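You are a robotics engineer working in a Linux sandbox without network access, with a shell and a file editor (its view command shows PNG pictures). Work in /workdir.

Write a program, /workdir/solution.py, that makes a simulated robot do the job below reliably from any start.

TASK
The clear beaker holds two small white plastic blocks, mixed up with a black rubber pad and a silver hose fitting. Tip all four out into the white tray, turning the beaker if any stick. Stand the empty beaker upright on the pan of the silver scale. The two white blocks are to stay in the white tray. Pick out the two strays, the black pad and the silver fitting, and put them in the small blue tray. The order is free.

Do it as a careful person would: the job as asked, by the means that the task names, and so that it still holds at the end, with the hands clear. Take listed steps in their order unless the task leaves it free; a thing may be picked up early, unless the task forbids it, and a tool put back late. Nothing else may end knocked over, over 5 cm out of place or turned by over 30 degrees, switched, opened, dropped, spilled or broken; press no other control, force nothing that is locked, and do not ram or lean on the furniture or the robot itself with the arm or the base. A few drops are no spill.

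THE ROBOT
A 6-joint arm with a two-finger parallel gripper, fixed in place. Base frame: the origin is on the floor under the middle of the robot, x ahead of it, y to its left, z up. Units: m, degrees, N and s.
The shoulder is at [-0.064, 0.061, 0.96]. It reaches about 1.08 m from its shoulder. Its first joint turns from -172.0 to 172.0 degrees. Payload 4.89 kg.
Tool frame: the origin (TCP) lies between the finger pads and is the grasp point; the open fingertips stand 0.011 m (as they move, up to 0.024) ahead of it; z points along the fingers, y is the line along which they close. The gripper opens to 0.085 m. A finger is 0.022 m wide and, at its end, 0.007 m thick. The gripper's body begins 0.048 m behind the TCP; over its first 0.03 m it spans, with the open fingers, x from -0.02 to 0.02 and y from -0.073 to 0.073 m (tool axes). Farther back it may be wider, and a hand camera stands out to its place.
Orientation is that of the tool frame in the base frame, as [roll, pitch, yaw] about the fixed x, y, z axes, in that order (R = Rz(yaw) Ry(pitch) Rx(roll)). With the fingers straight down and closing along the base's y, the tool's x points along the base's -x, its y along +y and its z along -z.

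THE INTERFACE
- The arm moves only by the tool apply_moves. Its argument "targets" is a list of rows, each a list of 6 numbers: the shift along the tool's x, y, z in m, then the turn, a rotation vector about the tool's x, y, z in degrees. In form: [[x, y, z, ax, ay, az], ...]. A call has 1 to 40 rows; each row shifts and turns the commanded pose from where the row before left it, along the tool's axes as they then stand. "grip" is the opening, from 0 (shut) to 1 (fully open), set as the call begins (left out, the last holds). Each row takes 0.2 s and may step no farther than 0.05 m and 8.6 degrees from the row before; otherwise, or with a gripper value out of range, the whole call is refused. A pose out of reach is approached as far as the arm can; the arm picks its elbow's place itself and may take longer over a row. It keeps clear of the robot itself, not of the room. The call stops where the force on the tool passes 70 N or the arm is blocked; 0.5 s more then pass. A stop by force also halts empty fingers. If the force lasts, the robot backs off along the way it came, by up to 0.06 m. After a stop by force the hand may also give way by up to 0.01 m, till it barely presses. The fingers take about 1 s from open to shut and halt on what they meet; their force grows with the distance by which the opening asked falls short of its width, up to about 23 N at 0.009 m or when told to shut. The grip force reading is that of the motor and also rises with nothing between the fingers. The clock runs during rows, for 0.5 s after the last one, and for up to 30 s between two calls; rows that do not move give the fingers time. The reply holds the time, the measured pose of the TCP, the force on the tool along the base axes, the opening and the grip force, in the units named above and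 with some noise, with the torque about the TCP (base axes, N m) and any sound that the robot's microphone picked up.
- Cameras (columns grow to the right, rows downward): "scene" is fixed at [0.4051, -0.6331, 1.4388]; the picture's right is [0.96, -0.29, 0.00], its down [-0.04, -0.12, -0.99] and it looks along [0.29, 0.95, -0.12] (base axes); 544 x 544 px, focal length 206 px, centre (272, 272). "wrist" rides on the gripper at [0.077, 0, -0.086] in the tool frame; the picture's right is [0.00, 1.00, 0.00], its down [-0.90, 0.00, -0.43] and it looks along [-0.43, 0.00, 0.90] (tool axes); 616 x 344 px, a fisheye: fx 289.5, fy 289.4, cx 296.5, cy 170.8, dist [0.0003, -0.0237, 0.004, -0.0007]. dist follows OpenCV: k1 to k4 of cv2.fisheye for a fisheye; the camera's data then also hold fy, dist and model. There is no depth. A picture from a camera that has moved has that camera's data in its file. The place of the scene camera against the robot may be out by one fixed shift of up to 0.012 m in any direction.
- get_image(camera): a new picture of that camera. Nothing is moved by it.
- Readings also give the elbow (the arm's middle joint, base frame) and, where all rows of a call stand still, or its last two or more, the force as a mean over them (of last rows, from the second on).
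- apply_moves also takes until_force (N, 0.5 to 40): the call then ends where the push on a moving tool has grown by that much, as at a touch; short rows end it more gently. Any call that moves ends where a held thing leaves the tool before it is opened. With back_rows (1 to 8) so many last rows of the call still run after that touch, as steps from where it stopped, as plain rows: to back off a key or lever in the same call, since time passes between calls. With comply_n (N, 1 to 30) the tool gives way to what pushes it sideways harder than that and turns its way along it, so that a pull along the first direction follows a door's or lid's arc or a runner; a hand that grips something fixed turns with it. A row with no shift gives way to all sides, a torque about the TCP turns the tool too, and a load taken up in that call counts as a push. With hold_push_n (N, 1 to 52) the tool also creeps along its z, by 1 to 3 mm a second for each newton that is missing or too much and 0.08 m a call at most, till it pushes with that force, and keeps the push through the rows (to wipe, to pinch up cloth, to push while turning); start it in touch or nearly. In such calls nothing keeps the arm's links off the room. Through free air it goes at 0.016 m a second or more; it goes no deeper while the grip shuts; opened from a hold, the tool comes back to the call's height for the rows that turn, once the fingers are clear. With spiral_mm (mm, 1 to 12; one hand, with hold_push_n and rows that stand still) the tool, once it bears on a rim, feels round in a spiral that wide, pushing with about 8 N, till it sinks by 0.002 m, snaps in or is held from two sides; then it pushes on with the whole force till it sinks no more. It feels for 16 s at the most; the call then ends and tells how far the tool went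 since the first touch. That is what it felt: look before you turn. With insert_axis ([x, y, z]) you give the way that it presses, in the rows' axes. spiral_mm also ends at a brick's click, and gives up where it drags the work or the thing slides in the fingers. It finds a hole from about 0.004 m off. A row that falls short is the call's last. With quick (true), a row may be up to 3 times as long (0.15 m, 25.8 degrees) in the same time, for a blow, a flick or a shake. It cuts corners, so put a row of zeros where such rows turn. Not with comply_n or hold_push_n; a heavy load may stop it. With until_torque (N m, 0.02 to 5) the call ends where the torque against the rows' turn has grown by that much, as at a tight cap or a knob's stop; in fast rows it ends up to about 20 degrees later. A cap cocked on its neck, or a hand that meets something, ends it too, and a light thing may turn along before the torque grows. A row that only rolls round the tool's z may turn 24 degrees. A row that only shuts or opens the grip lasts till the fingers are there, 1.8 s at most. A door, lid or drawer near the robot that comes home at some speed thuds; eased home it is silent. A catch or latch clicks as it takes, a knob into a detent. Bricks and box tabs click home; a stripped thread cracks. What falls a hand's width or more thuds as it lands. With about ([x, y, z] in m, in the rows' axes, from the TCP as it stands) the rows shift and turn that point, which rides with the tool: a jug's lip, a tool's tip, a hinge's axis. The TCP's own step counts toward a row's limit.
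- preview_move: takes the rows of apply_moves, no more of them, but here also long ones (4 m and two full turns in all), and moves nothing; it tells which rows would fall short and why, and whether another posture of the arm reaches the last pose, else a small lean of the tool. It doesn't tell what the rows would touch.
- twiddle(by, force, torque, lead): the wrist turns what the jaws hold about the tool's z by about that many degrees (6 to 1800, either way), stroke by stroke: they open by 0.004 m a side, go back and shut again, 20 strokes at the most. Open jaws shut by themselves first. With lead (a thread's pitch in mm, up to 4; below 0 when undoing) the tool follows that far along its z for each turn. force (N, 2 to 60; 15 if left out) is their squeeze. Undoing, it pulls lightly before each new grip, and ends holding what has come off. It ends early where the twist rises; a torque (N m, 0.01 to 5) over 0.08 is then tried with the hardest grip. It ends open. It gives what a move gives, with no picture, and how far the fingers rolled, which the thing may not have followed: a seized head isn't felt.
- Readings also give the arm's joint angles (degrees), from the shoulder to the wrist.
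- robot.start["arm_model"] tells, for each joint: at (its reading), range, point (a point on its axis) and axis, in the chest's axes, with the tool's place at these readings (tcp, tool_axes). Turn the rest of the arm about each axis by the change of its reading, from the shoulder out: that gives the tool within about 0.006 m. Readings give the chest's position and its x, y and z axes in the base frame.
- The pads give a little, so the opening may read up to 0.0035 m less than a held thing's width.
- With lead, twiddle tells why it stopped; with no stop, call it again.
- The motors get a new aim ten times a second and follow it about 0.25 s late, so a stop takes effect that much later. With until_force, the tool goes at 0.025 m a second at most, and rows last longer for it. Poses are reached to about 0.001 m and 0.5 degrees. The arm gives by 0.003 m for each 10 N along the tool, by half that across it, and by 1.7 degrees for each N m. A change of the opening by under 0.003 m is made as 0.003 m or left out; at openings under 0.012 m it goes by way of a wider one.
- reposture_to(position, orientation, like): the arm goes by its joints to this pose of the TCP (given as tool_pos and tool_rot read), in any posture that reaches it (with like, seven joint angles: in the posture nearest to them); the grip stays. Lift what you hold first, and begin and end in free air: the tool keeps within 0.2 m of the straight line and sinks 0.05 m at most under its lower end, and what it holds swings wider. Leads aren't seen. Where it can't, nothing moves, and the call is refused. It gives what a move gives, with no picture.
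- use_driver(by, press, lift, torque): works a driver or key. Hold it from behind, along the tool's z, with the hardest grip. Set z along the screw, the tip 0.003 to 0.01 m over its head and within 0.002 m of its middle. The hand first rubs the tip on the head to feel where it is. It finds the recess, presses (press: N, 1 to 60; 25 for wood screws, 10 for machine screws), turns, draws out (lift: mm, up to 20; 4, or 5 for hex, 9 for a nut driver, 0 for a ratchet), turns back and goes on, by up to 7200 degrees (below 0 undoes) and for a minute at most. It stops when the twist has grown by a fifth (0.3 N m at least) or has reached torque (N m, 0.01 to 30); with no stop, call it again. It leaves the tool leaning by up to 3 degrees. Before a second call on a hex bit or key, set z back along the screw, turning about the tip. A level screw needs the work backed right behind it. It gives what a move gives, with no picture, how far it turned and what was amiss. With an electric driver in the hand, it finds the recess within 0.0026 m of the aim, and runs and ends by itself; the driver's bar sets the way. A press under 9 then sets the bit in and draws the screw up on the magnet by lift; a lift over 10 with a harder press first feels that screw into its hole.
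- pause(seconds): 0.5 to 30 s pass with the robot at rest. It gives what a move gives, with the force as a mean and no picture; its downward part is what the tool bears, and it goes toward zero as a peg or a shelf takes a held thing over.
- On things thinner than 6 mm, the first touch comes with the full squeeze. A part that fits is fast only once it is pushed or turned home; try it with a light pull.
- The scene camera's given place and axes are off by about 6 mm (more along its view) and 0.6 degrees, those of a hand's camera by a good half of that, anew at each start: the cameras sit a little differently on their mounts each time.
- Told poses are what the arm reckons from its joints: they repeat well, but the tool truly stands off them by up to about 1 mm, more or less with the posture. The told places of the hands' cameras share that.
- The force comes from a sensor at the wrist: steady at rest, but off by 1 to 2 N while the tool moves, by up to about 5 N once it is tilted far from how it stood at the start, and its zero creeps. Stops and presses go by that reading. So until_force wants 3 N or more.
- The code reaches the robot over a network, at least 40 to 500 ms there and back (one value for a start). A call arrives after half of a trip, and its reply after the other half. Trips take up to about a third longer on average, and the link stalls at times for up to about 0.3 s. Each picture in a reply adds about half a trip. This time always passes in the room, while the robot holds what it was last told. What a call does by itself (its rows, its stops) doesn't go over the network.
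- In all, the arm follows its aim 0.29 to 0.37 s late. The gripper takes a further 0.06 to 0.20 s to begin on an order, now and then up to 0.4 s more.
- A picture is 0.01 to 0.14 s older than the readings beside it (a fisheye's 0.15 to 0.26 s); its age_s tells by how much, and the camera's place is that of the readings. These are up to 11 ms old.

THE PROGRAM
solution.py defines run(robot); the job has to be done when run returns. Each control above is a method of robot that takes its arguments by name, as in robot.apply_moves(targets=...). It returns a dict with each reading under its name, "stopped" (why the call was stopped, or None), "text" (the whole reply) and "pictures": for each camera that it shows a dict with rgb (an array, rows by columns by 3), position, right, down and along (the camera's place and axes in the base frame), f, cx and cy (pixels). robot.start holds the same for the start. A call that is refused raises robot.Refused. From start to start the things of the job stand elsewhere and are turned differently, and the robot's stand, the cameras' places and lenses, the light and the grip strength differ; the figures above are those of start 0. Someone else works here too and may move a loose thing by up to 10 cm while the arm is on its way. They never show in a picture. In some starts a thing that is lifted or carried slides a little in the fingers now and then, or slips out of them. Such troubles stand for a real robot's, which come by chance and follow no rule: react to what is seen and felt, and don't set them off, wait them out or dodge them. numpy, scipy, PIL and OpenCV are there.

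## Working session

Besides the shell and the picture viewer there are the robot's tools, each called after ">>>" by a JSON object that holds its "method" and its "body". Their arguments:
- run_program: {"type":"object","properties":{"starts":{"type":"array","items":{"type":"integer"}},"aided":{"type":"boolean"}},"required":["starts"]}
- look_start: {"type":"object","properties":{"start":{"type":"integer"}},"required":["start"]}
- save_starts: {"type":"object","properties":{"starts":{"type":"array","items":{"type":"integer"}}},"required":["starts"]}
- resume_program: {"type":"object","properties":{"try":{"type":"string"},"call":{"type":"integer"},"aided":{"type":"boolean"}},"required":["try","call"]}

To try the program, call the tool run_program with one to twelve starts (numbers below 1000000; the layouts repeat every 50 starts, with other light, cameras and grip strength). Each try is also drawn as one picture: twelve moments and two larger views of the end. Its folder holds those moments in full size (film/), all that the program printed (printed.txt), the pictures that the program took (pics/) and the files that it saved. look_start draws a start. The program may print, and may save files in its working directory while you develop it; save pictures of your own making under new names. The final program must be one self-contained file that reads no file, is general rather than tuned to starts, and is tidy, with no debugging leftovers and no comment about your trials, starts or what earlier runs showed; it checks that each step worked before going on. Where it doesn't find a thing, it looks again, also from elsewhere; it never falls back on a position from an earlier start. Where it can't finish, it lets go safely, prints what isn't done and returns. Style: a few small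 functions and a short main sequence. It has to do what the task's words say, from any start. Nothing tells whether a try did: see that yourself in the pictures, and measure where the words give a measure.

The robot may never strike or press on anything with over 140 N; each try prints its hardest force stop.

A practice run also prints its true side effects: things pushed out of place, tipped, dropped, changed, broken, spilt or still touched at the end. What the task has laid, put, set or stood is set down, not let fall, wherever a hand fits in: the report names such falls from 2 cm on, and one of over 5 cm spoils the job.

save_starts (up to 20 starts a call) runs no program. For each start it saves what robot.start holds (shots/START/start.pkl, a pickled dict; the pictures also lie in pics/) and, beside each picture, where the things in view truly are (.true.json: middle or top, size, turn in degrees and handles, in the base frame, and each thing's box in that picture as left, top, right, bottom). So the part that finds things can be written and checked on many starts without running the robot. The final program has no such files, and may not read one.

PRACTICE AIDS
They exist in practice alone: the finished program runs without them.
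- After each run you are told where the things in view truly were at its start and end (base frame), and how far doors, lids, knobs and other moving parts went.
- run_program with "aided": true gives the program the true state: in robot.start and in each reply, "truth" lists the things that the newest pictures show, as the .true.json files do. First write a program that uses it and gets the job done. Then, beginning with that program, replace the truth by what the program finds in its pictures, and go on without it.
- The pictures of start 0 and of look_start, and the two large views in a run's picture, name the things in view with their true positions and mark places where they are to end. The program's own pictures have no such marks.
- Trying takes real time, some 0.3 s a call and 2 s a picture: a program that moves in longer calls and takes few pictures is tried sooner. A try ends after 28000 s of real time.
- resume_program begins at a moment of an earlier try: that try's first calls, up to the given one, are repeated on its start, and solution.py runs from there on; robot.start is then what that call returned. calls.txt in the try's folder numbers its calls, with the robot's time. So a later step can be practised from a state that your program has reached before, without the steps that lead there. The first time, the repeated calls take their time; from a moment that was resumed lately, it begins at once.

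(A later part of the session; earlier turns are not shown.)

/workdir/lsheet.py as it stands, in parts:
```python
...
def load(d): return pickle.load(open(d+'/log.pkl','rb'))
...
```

View /workdir/tmp/s42.jpg

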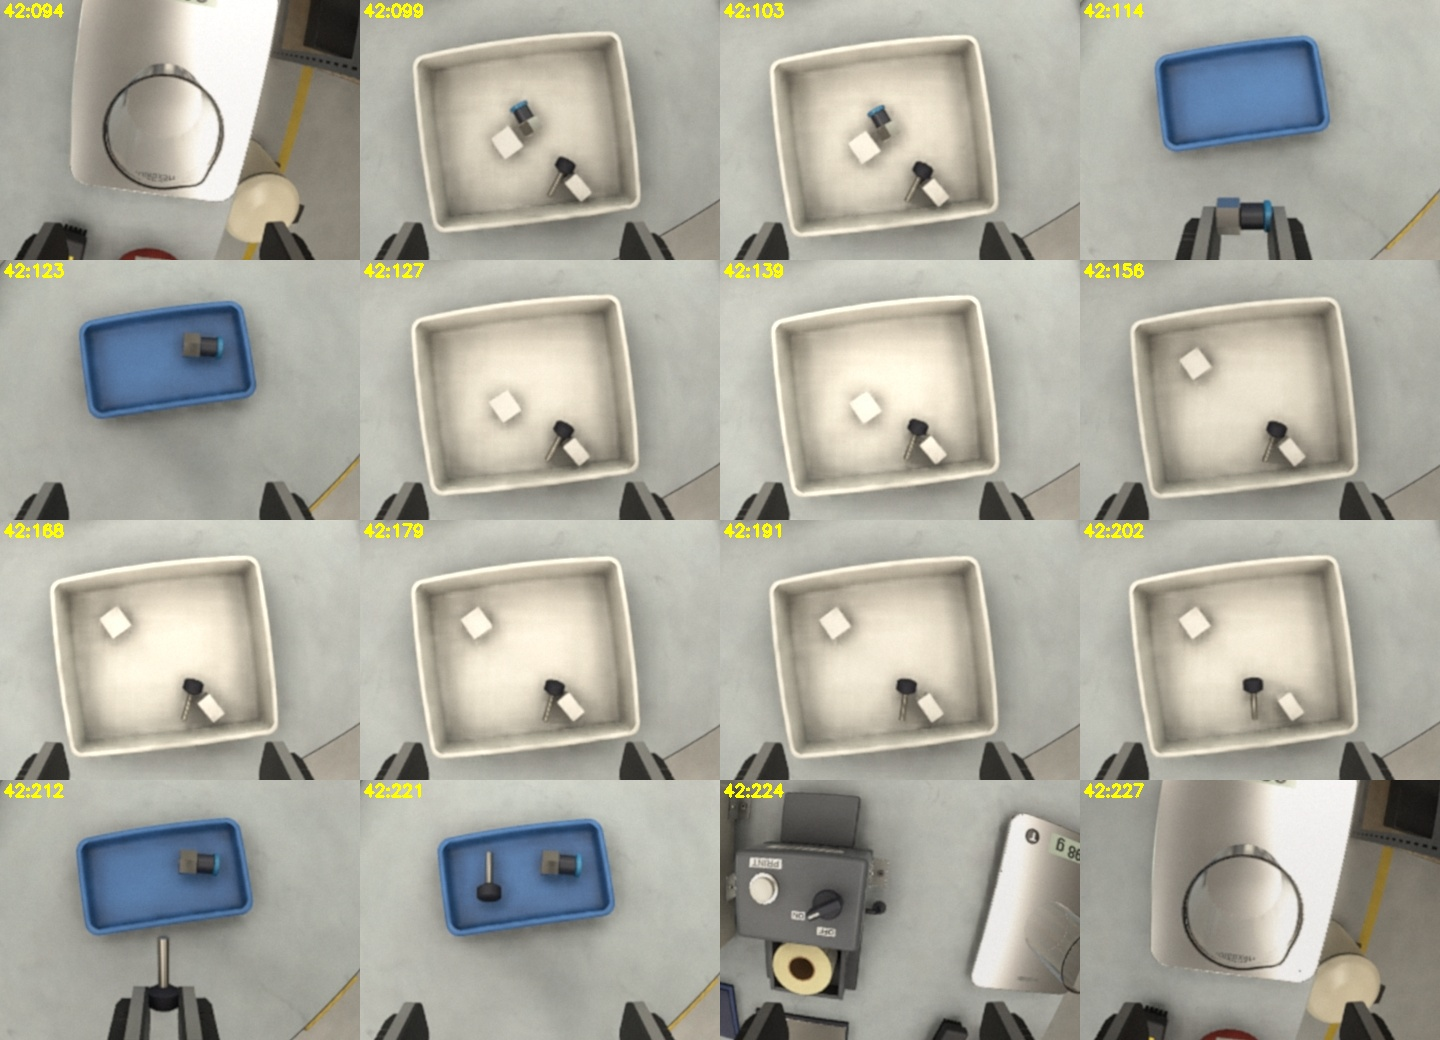

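View /workdir/tmp/s45.jpg

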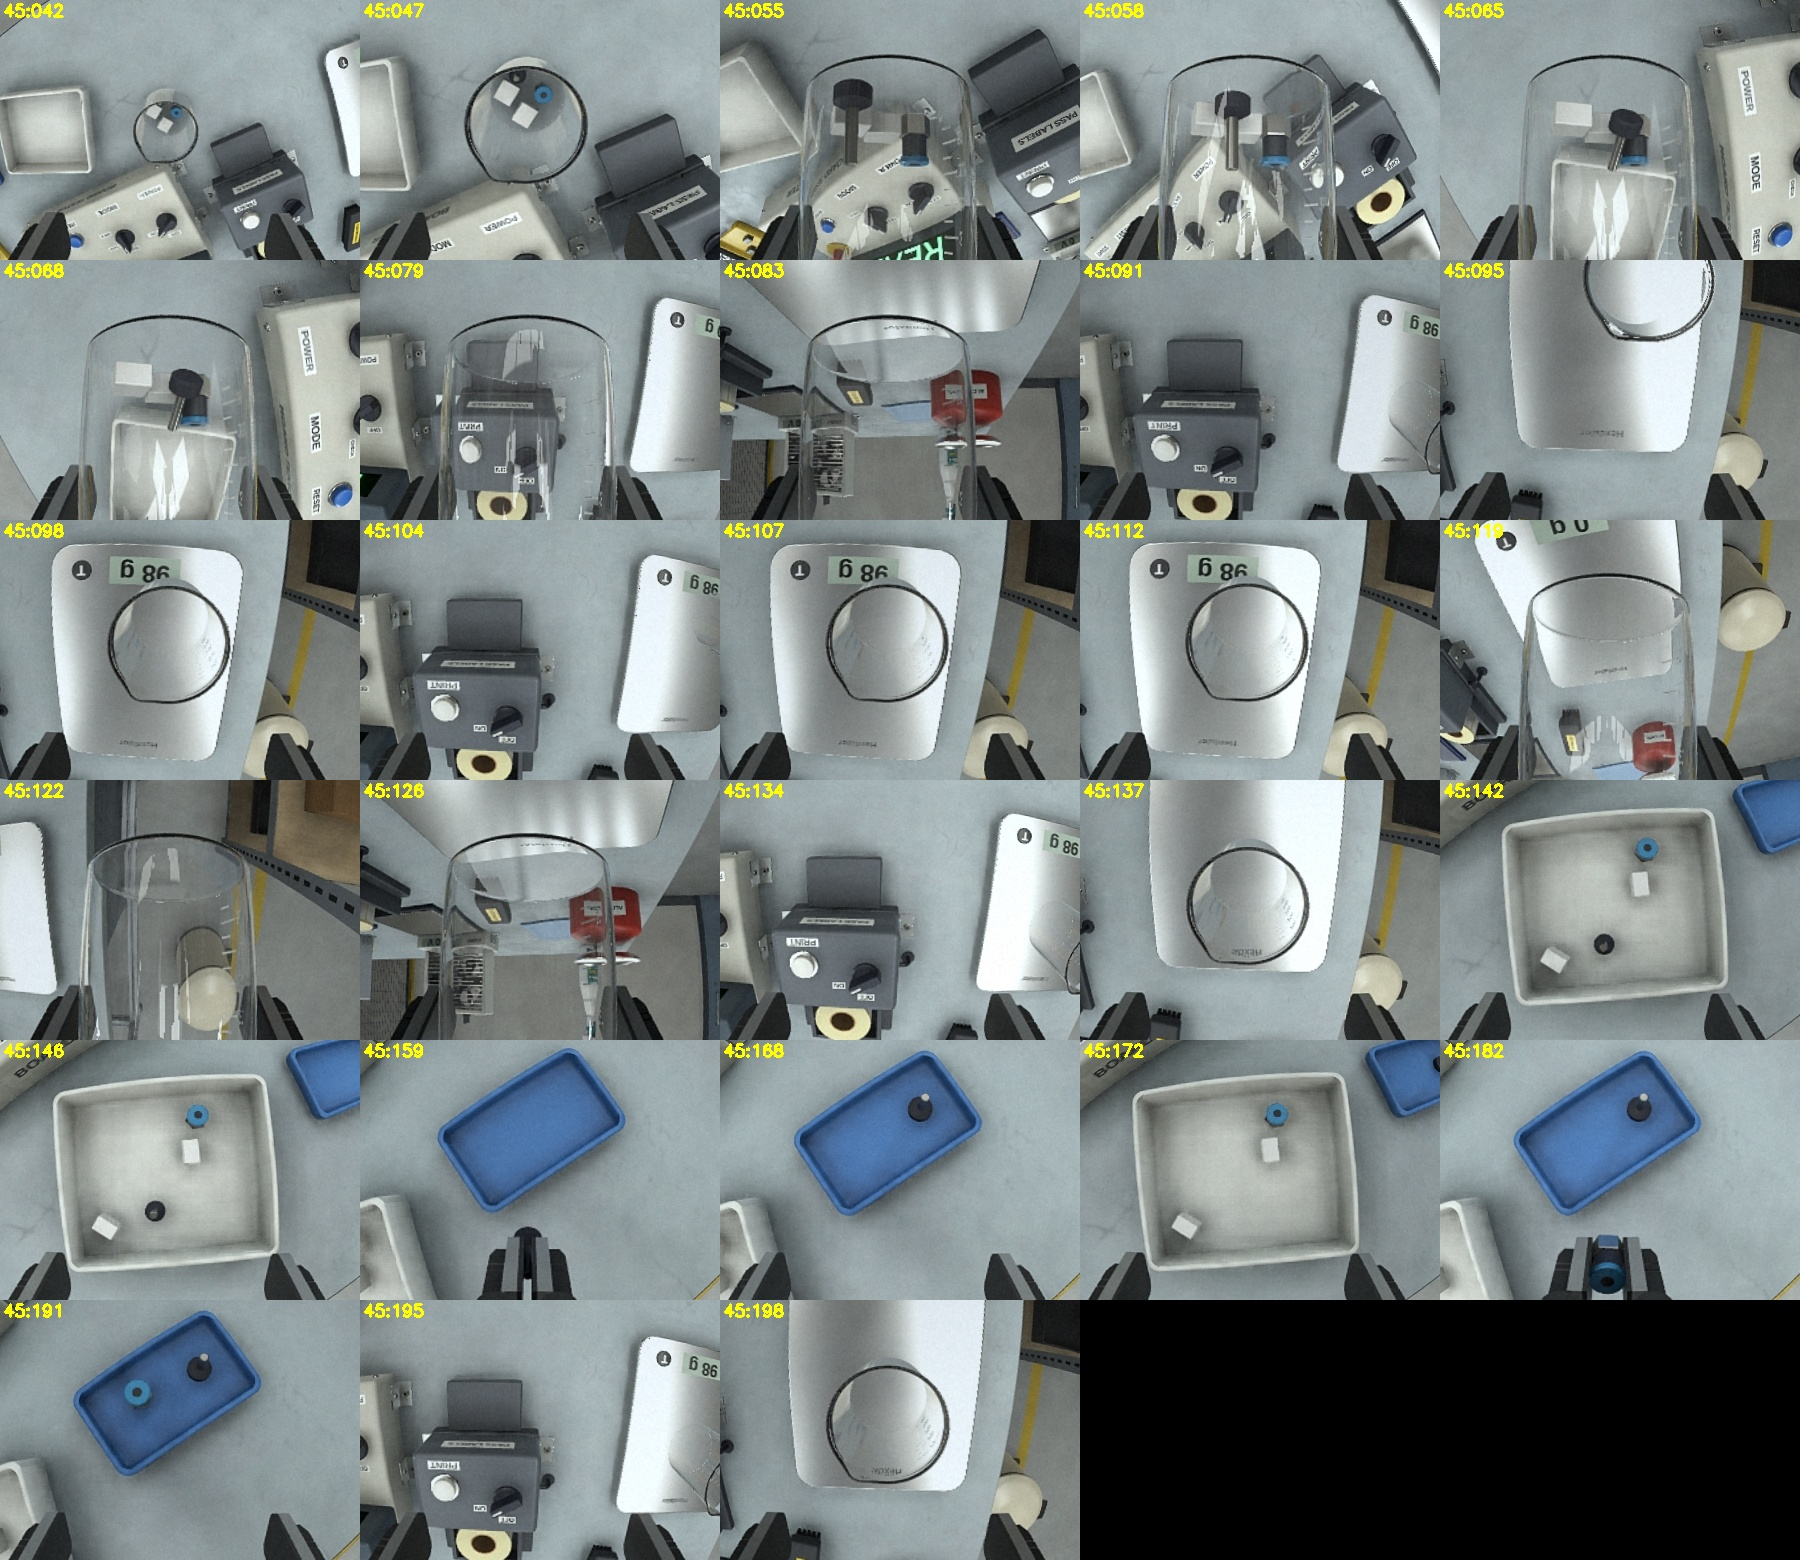

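View /workdir/tmp/s46.jpg

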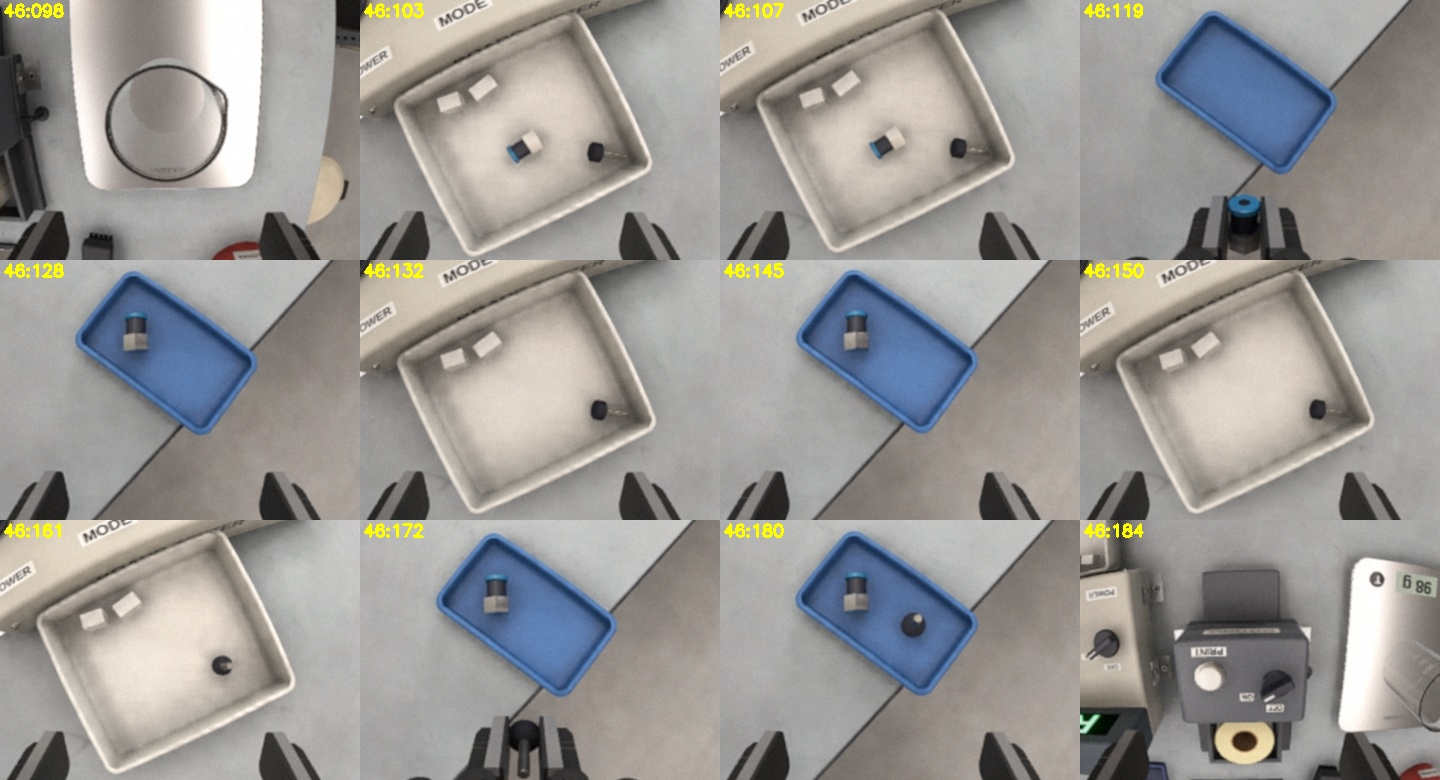

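View /workdir/tmp/s41.jpg

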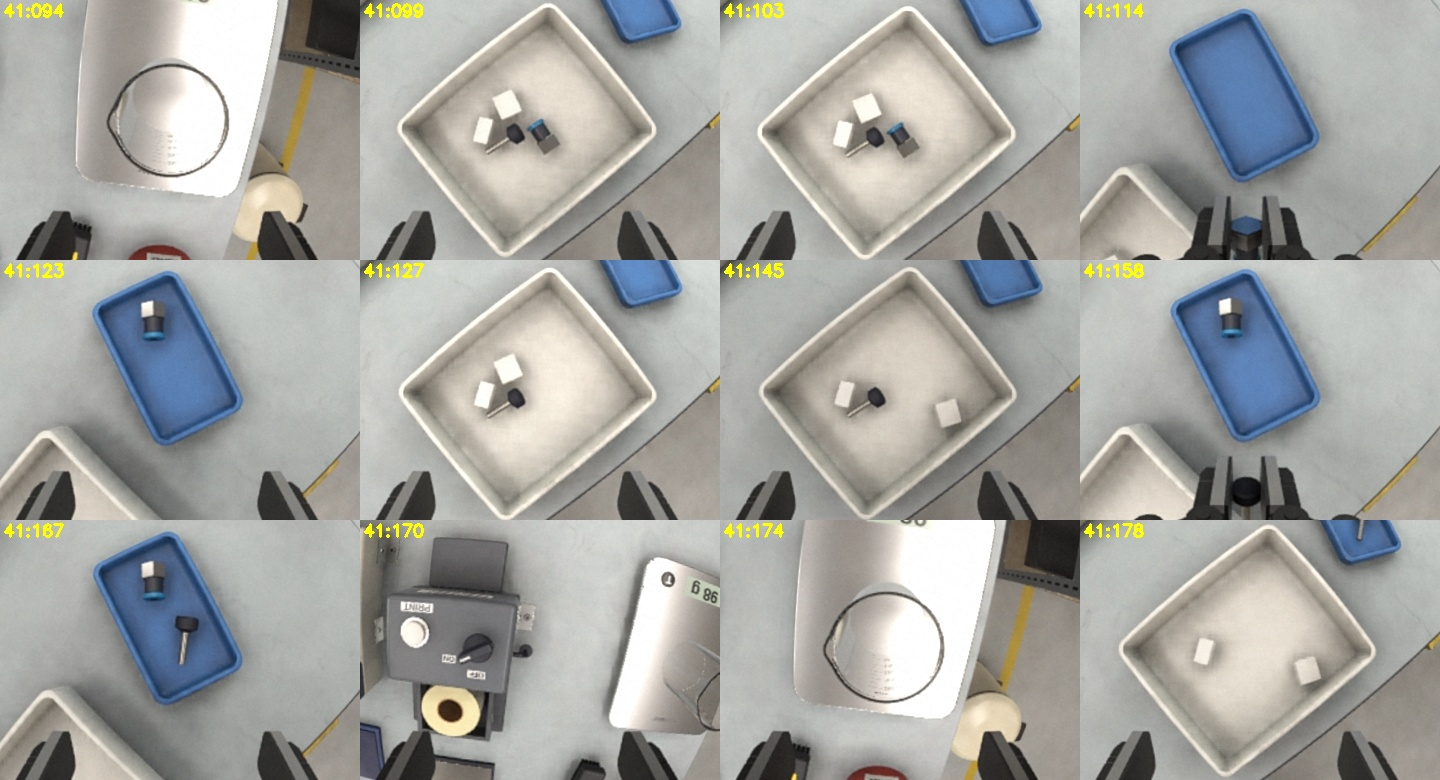

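```bash
cd /workdir && python - <<'EOF'
import cv2,numpy as np,json
ims=[]
for n in ('091','104','134'):
    im=cv2.imread(f'runs/057_start45/pics/{n}_wrist.png')[20:260,380:600]
    im=cv2.resize(im,None,fx=2.2,fy=2.2,interpolation=cv2.INTER_CUBIC);cv2.putText(im,n,(3,20),0,.7,(0,255,255),2);ims.append(im)
cv2.imwrite('tmp/z45.jpg',np.hstack(ims))
for n in ('091','095','098'):
    j=json.load(open(f'runs/057_start45/pics/{n}_wrist.json'));print(n,j['position'],j['along'])
EOF
sed -n '118,142p' runs/057_start46/calls.txt | tr '\n' ';'; md5sum solution.py runs/057_start40/solution.py
```

```text
091 [0.6325, 0.3192, 1.1175] [0.2986, 0.3169, -0.9003]
095 [0.5307, 0.5023, 1.0717] [0.2927, 0.3155, -0.9027]
098 [0.4731, 0.4713, 1.0718] [0.285, 0.3229, -0.9025]
118 313.9 s apply_moves;119 317.8 s apply_moves;120 319.1 s apply_moves;121 319.4 s get_image;122 330.8 s apply_moves;123 333.0 s apply_moves;124 334.5 s apply_moves;125 337.9 s apply_moves;126 340.9 s apply_moves;127 342.8 s apply_moves;128 345.2 s apply_moves;129 354.1 s apply_moves;130 355.3 s apply_moves;131 355.7 s get_image;132 366.8 s apply_moves;133 368.9 s apply_moves;134 370.3 s apply_moves;135 374.1 s apply_moves;136 376.0 s apply_moves;137 377.9 s apply_moves;138 386.1 s apply_moves;139 387.3 s apply_moves;140 387.6 s get_image;141 390.1 s apply_moves;142 394.0 s apply_moves;094d32b6b30ac5bc6bd4f329fabd5ee9  solution.py
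094d32b6b30ac5bc6bd4f329fabd5ee9  runs/057_start40/solution.py
```

View /workdir/tmp/z45.jpg

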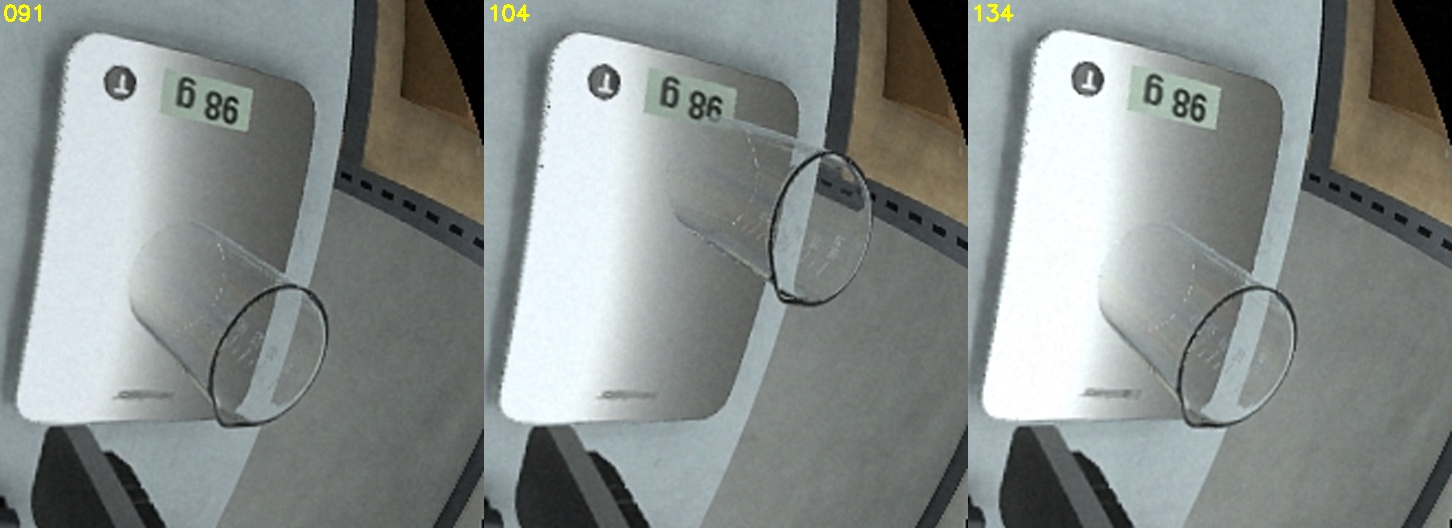

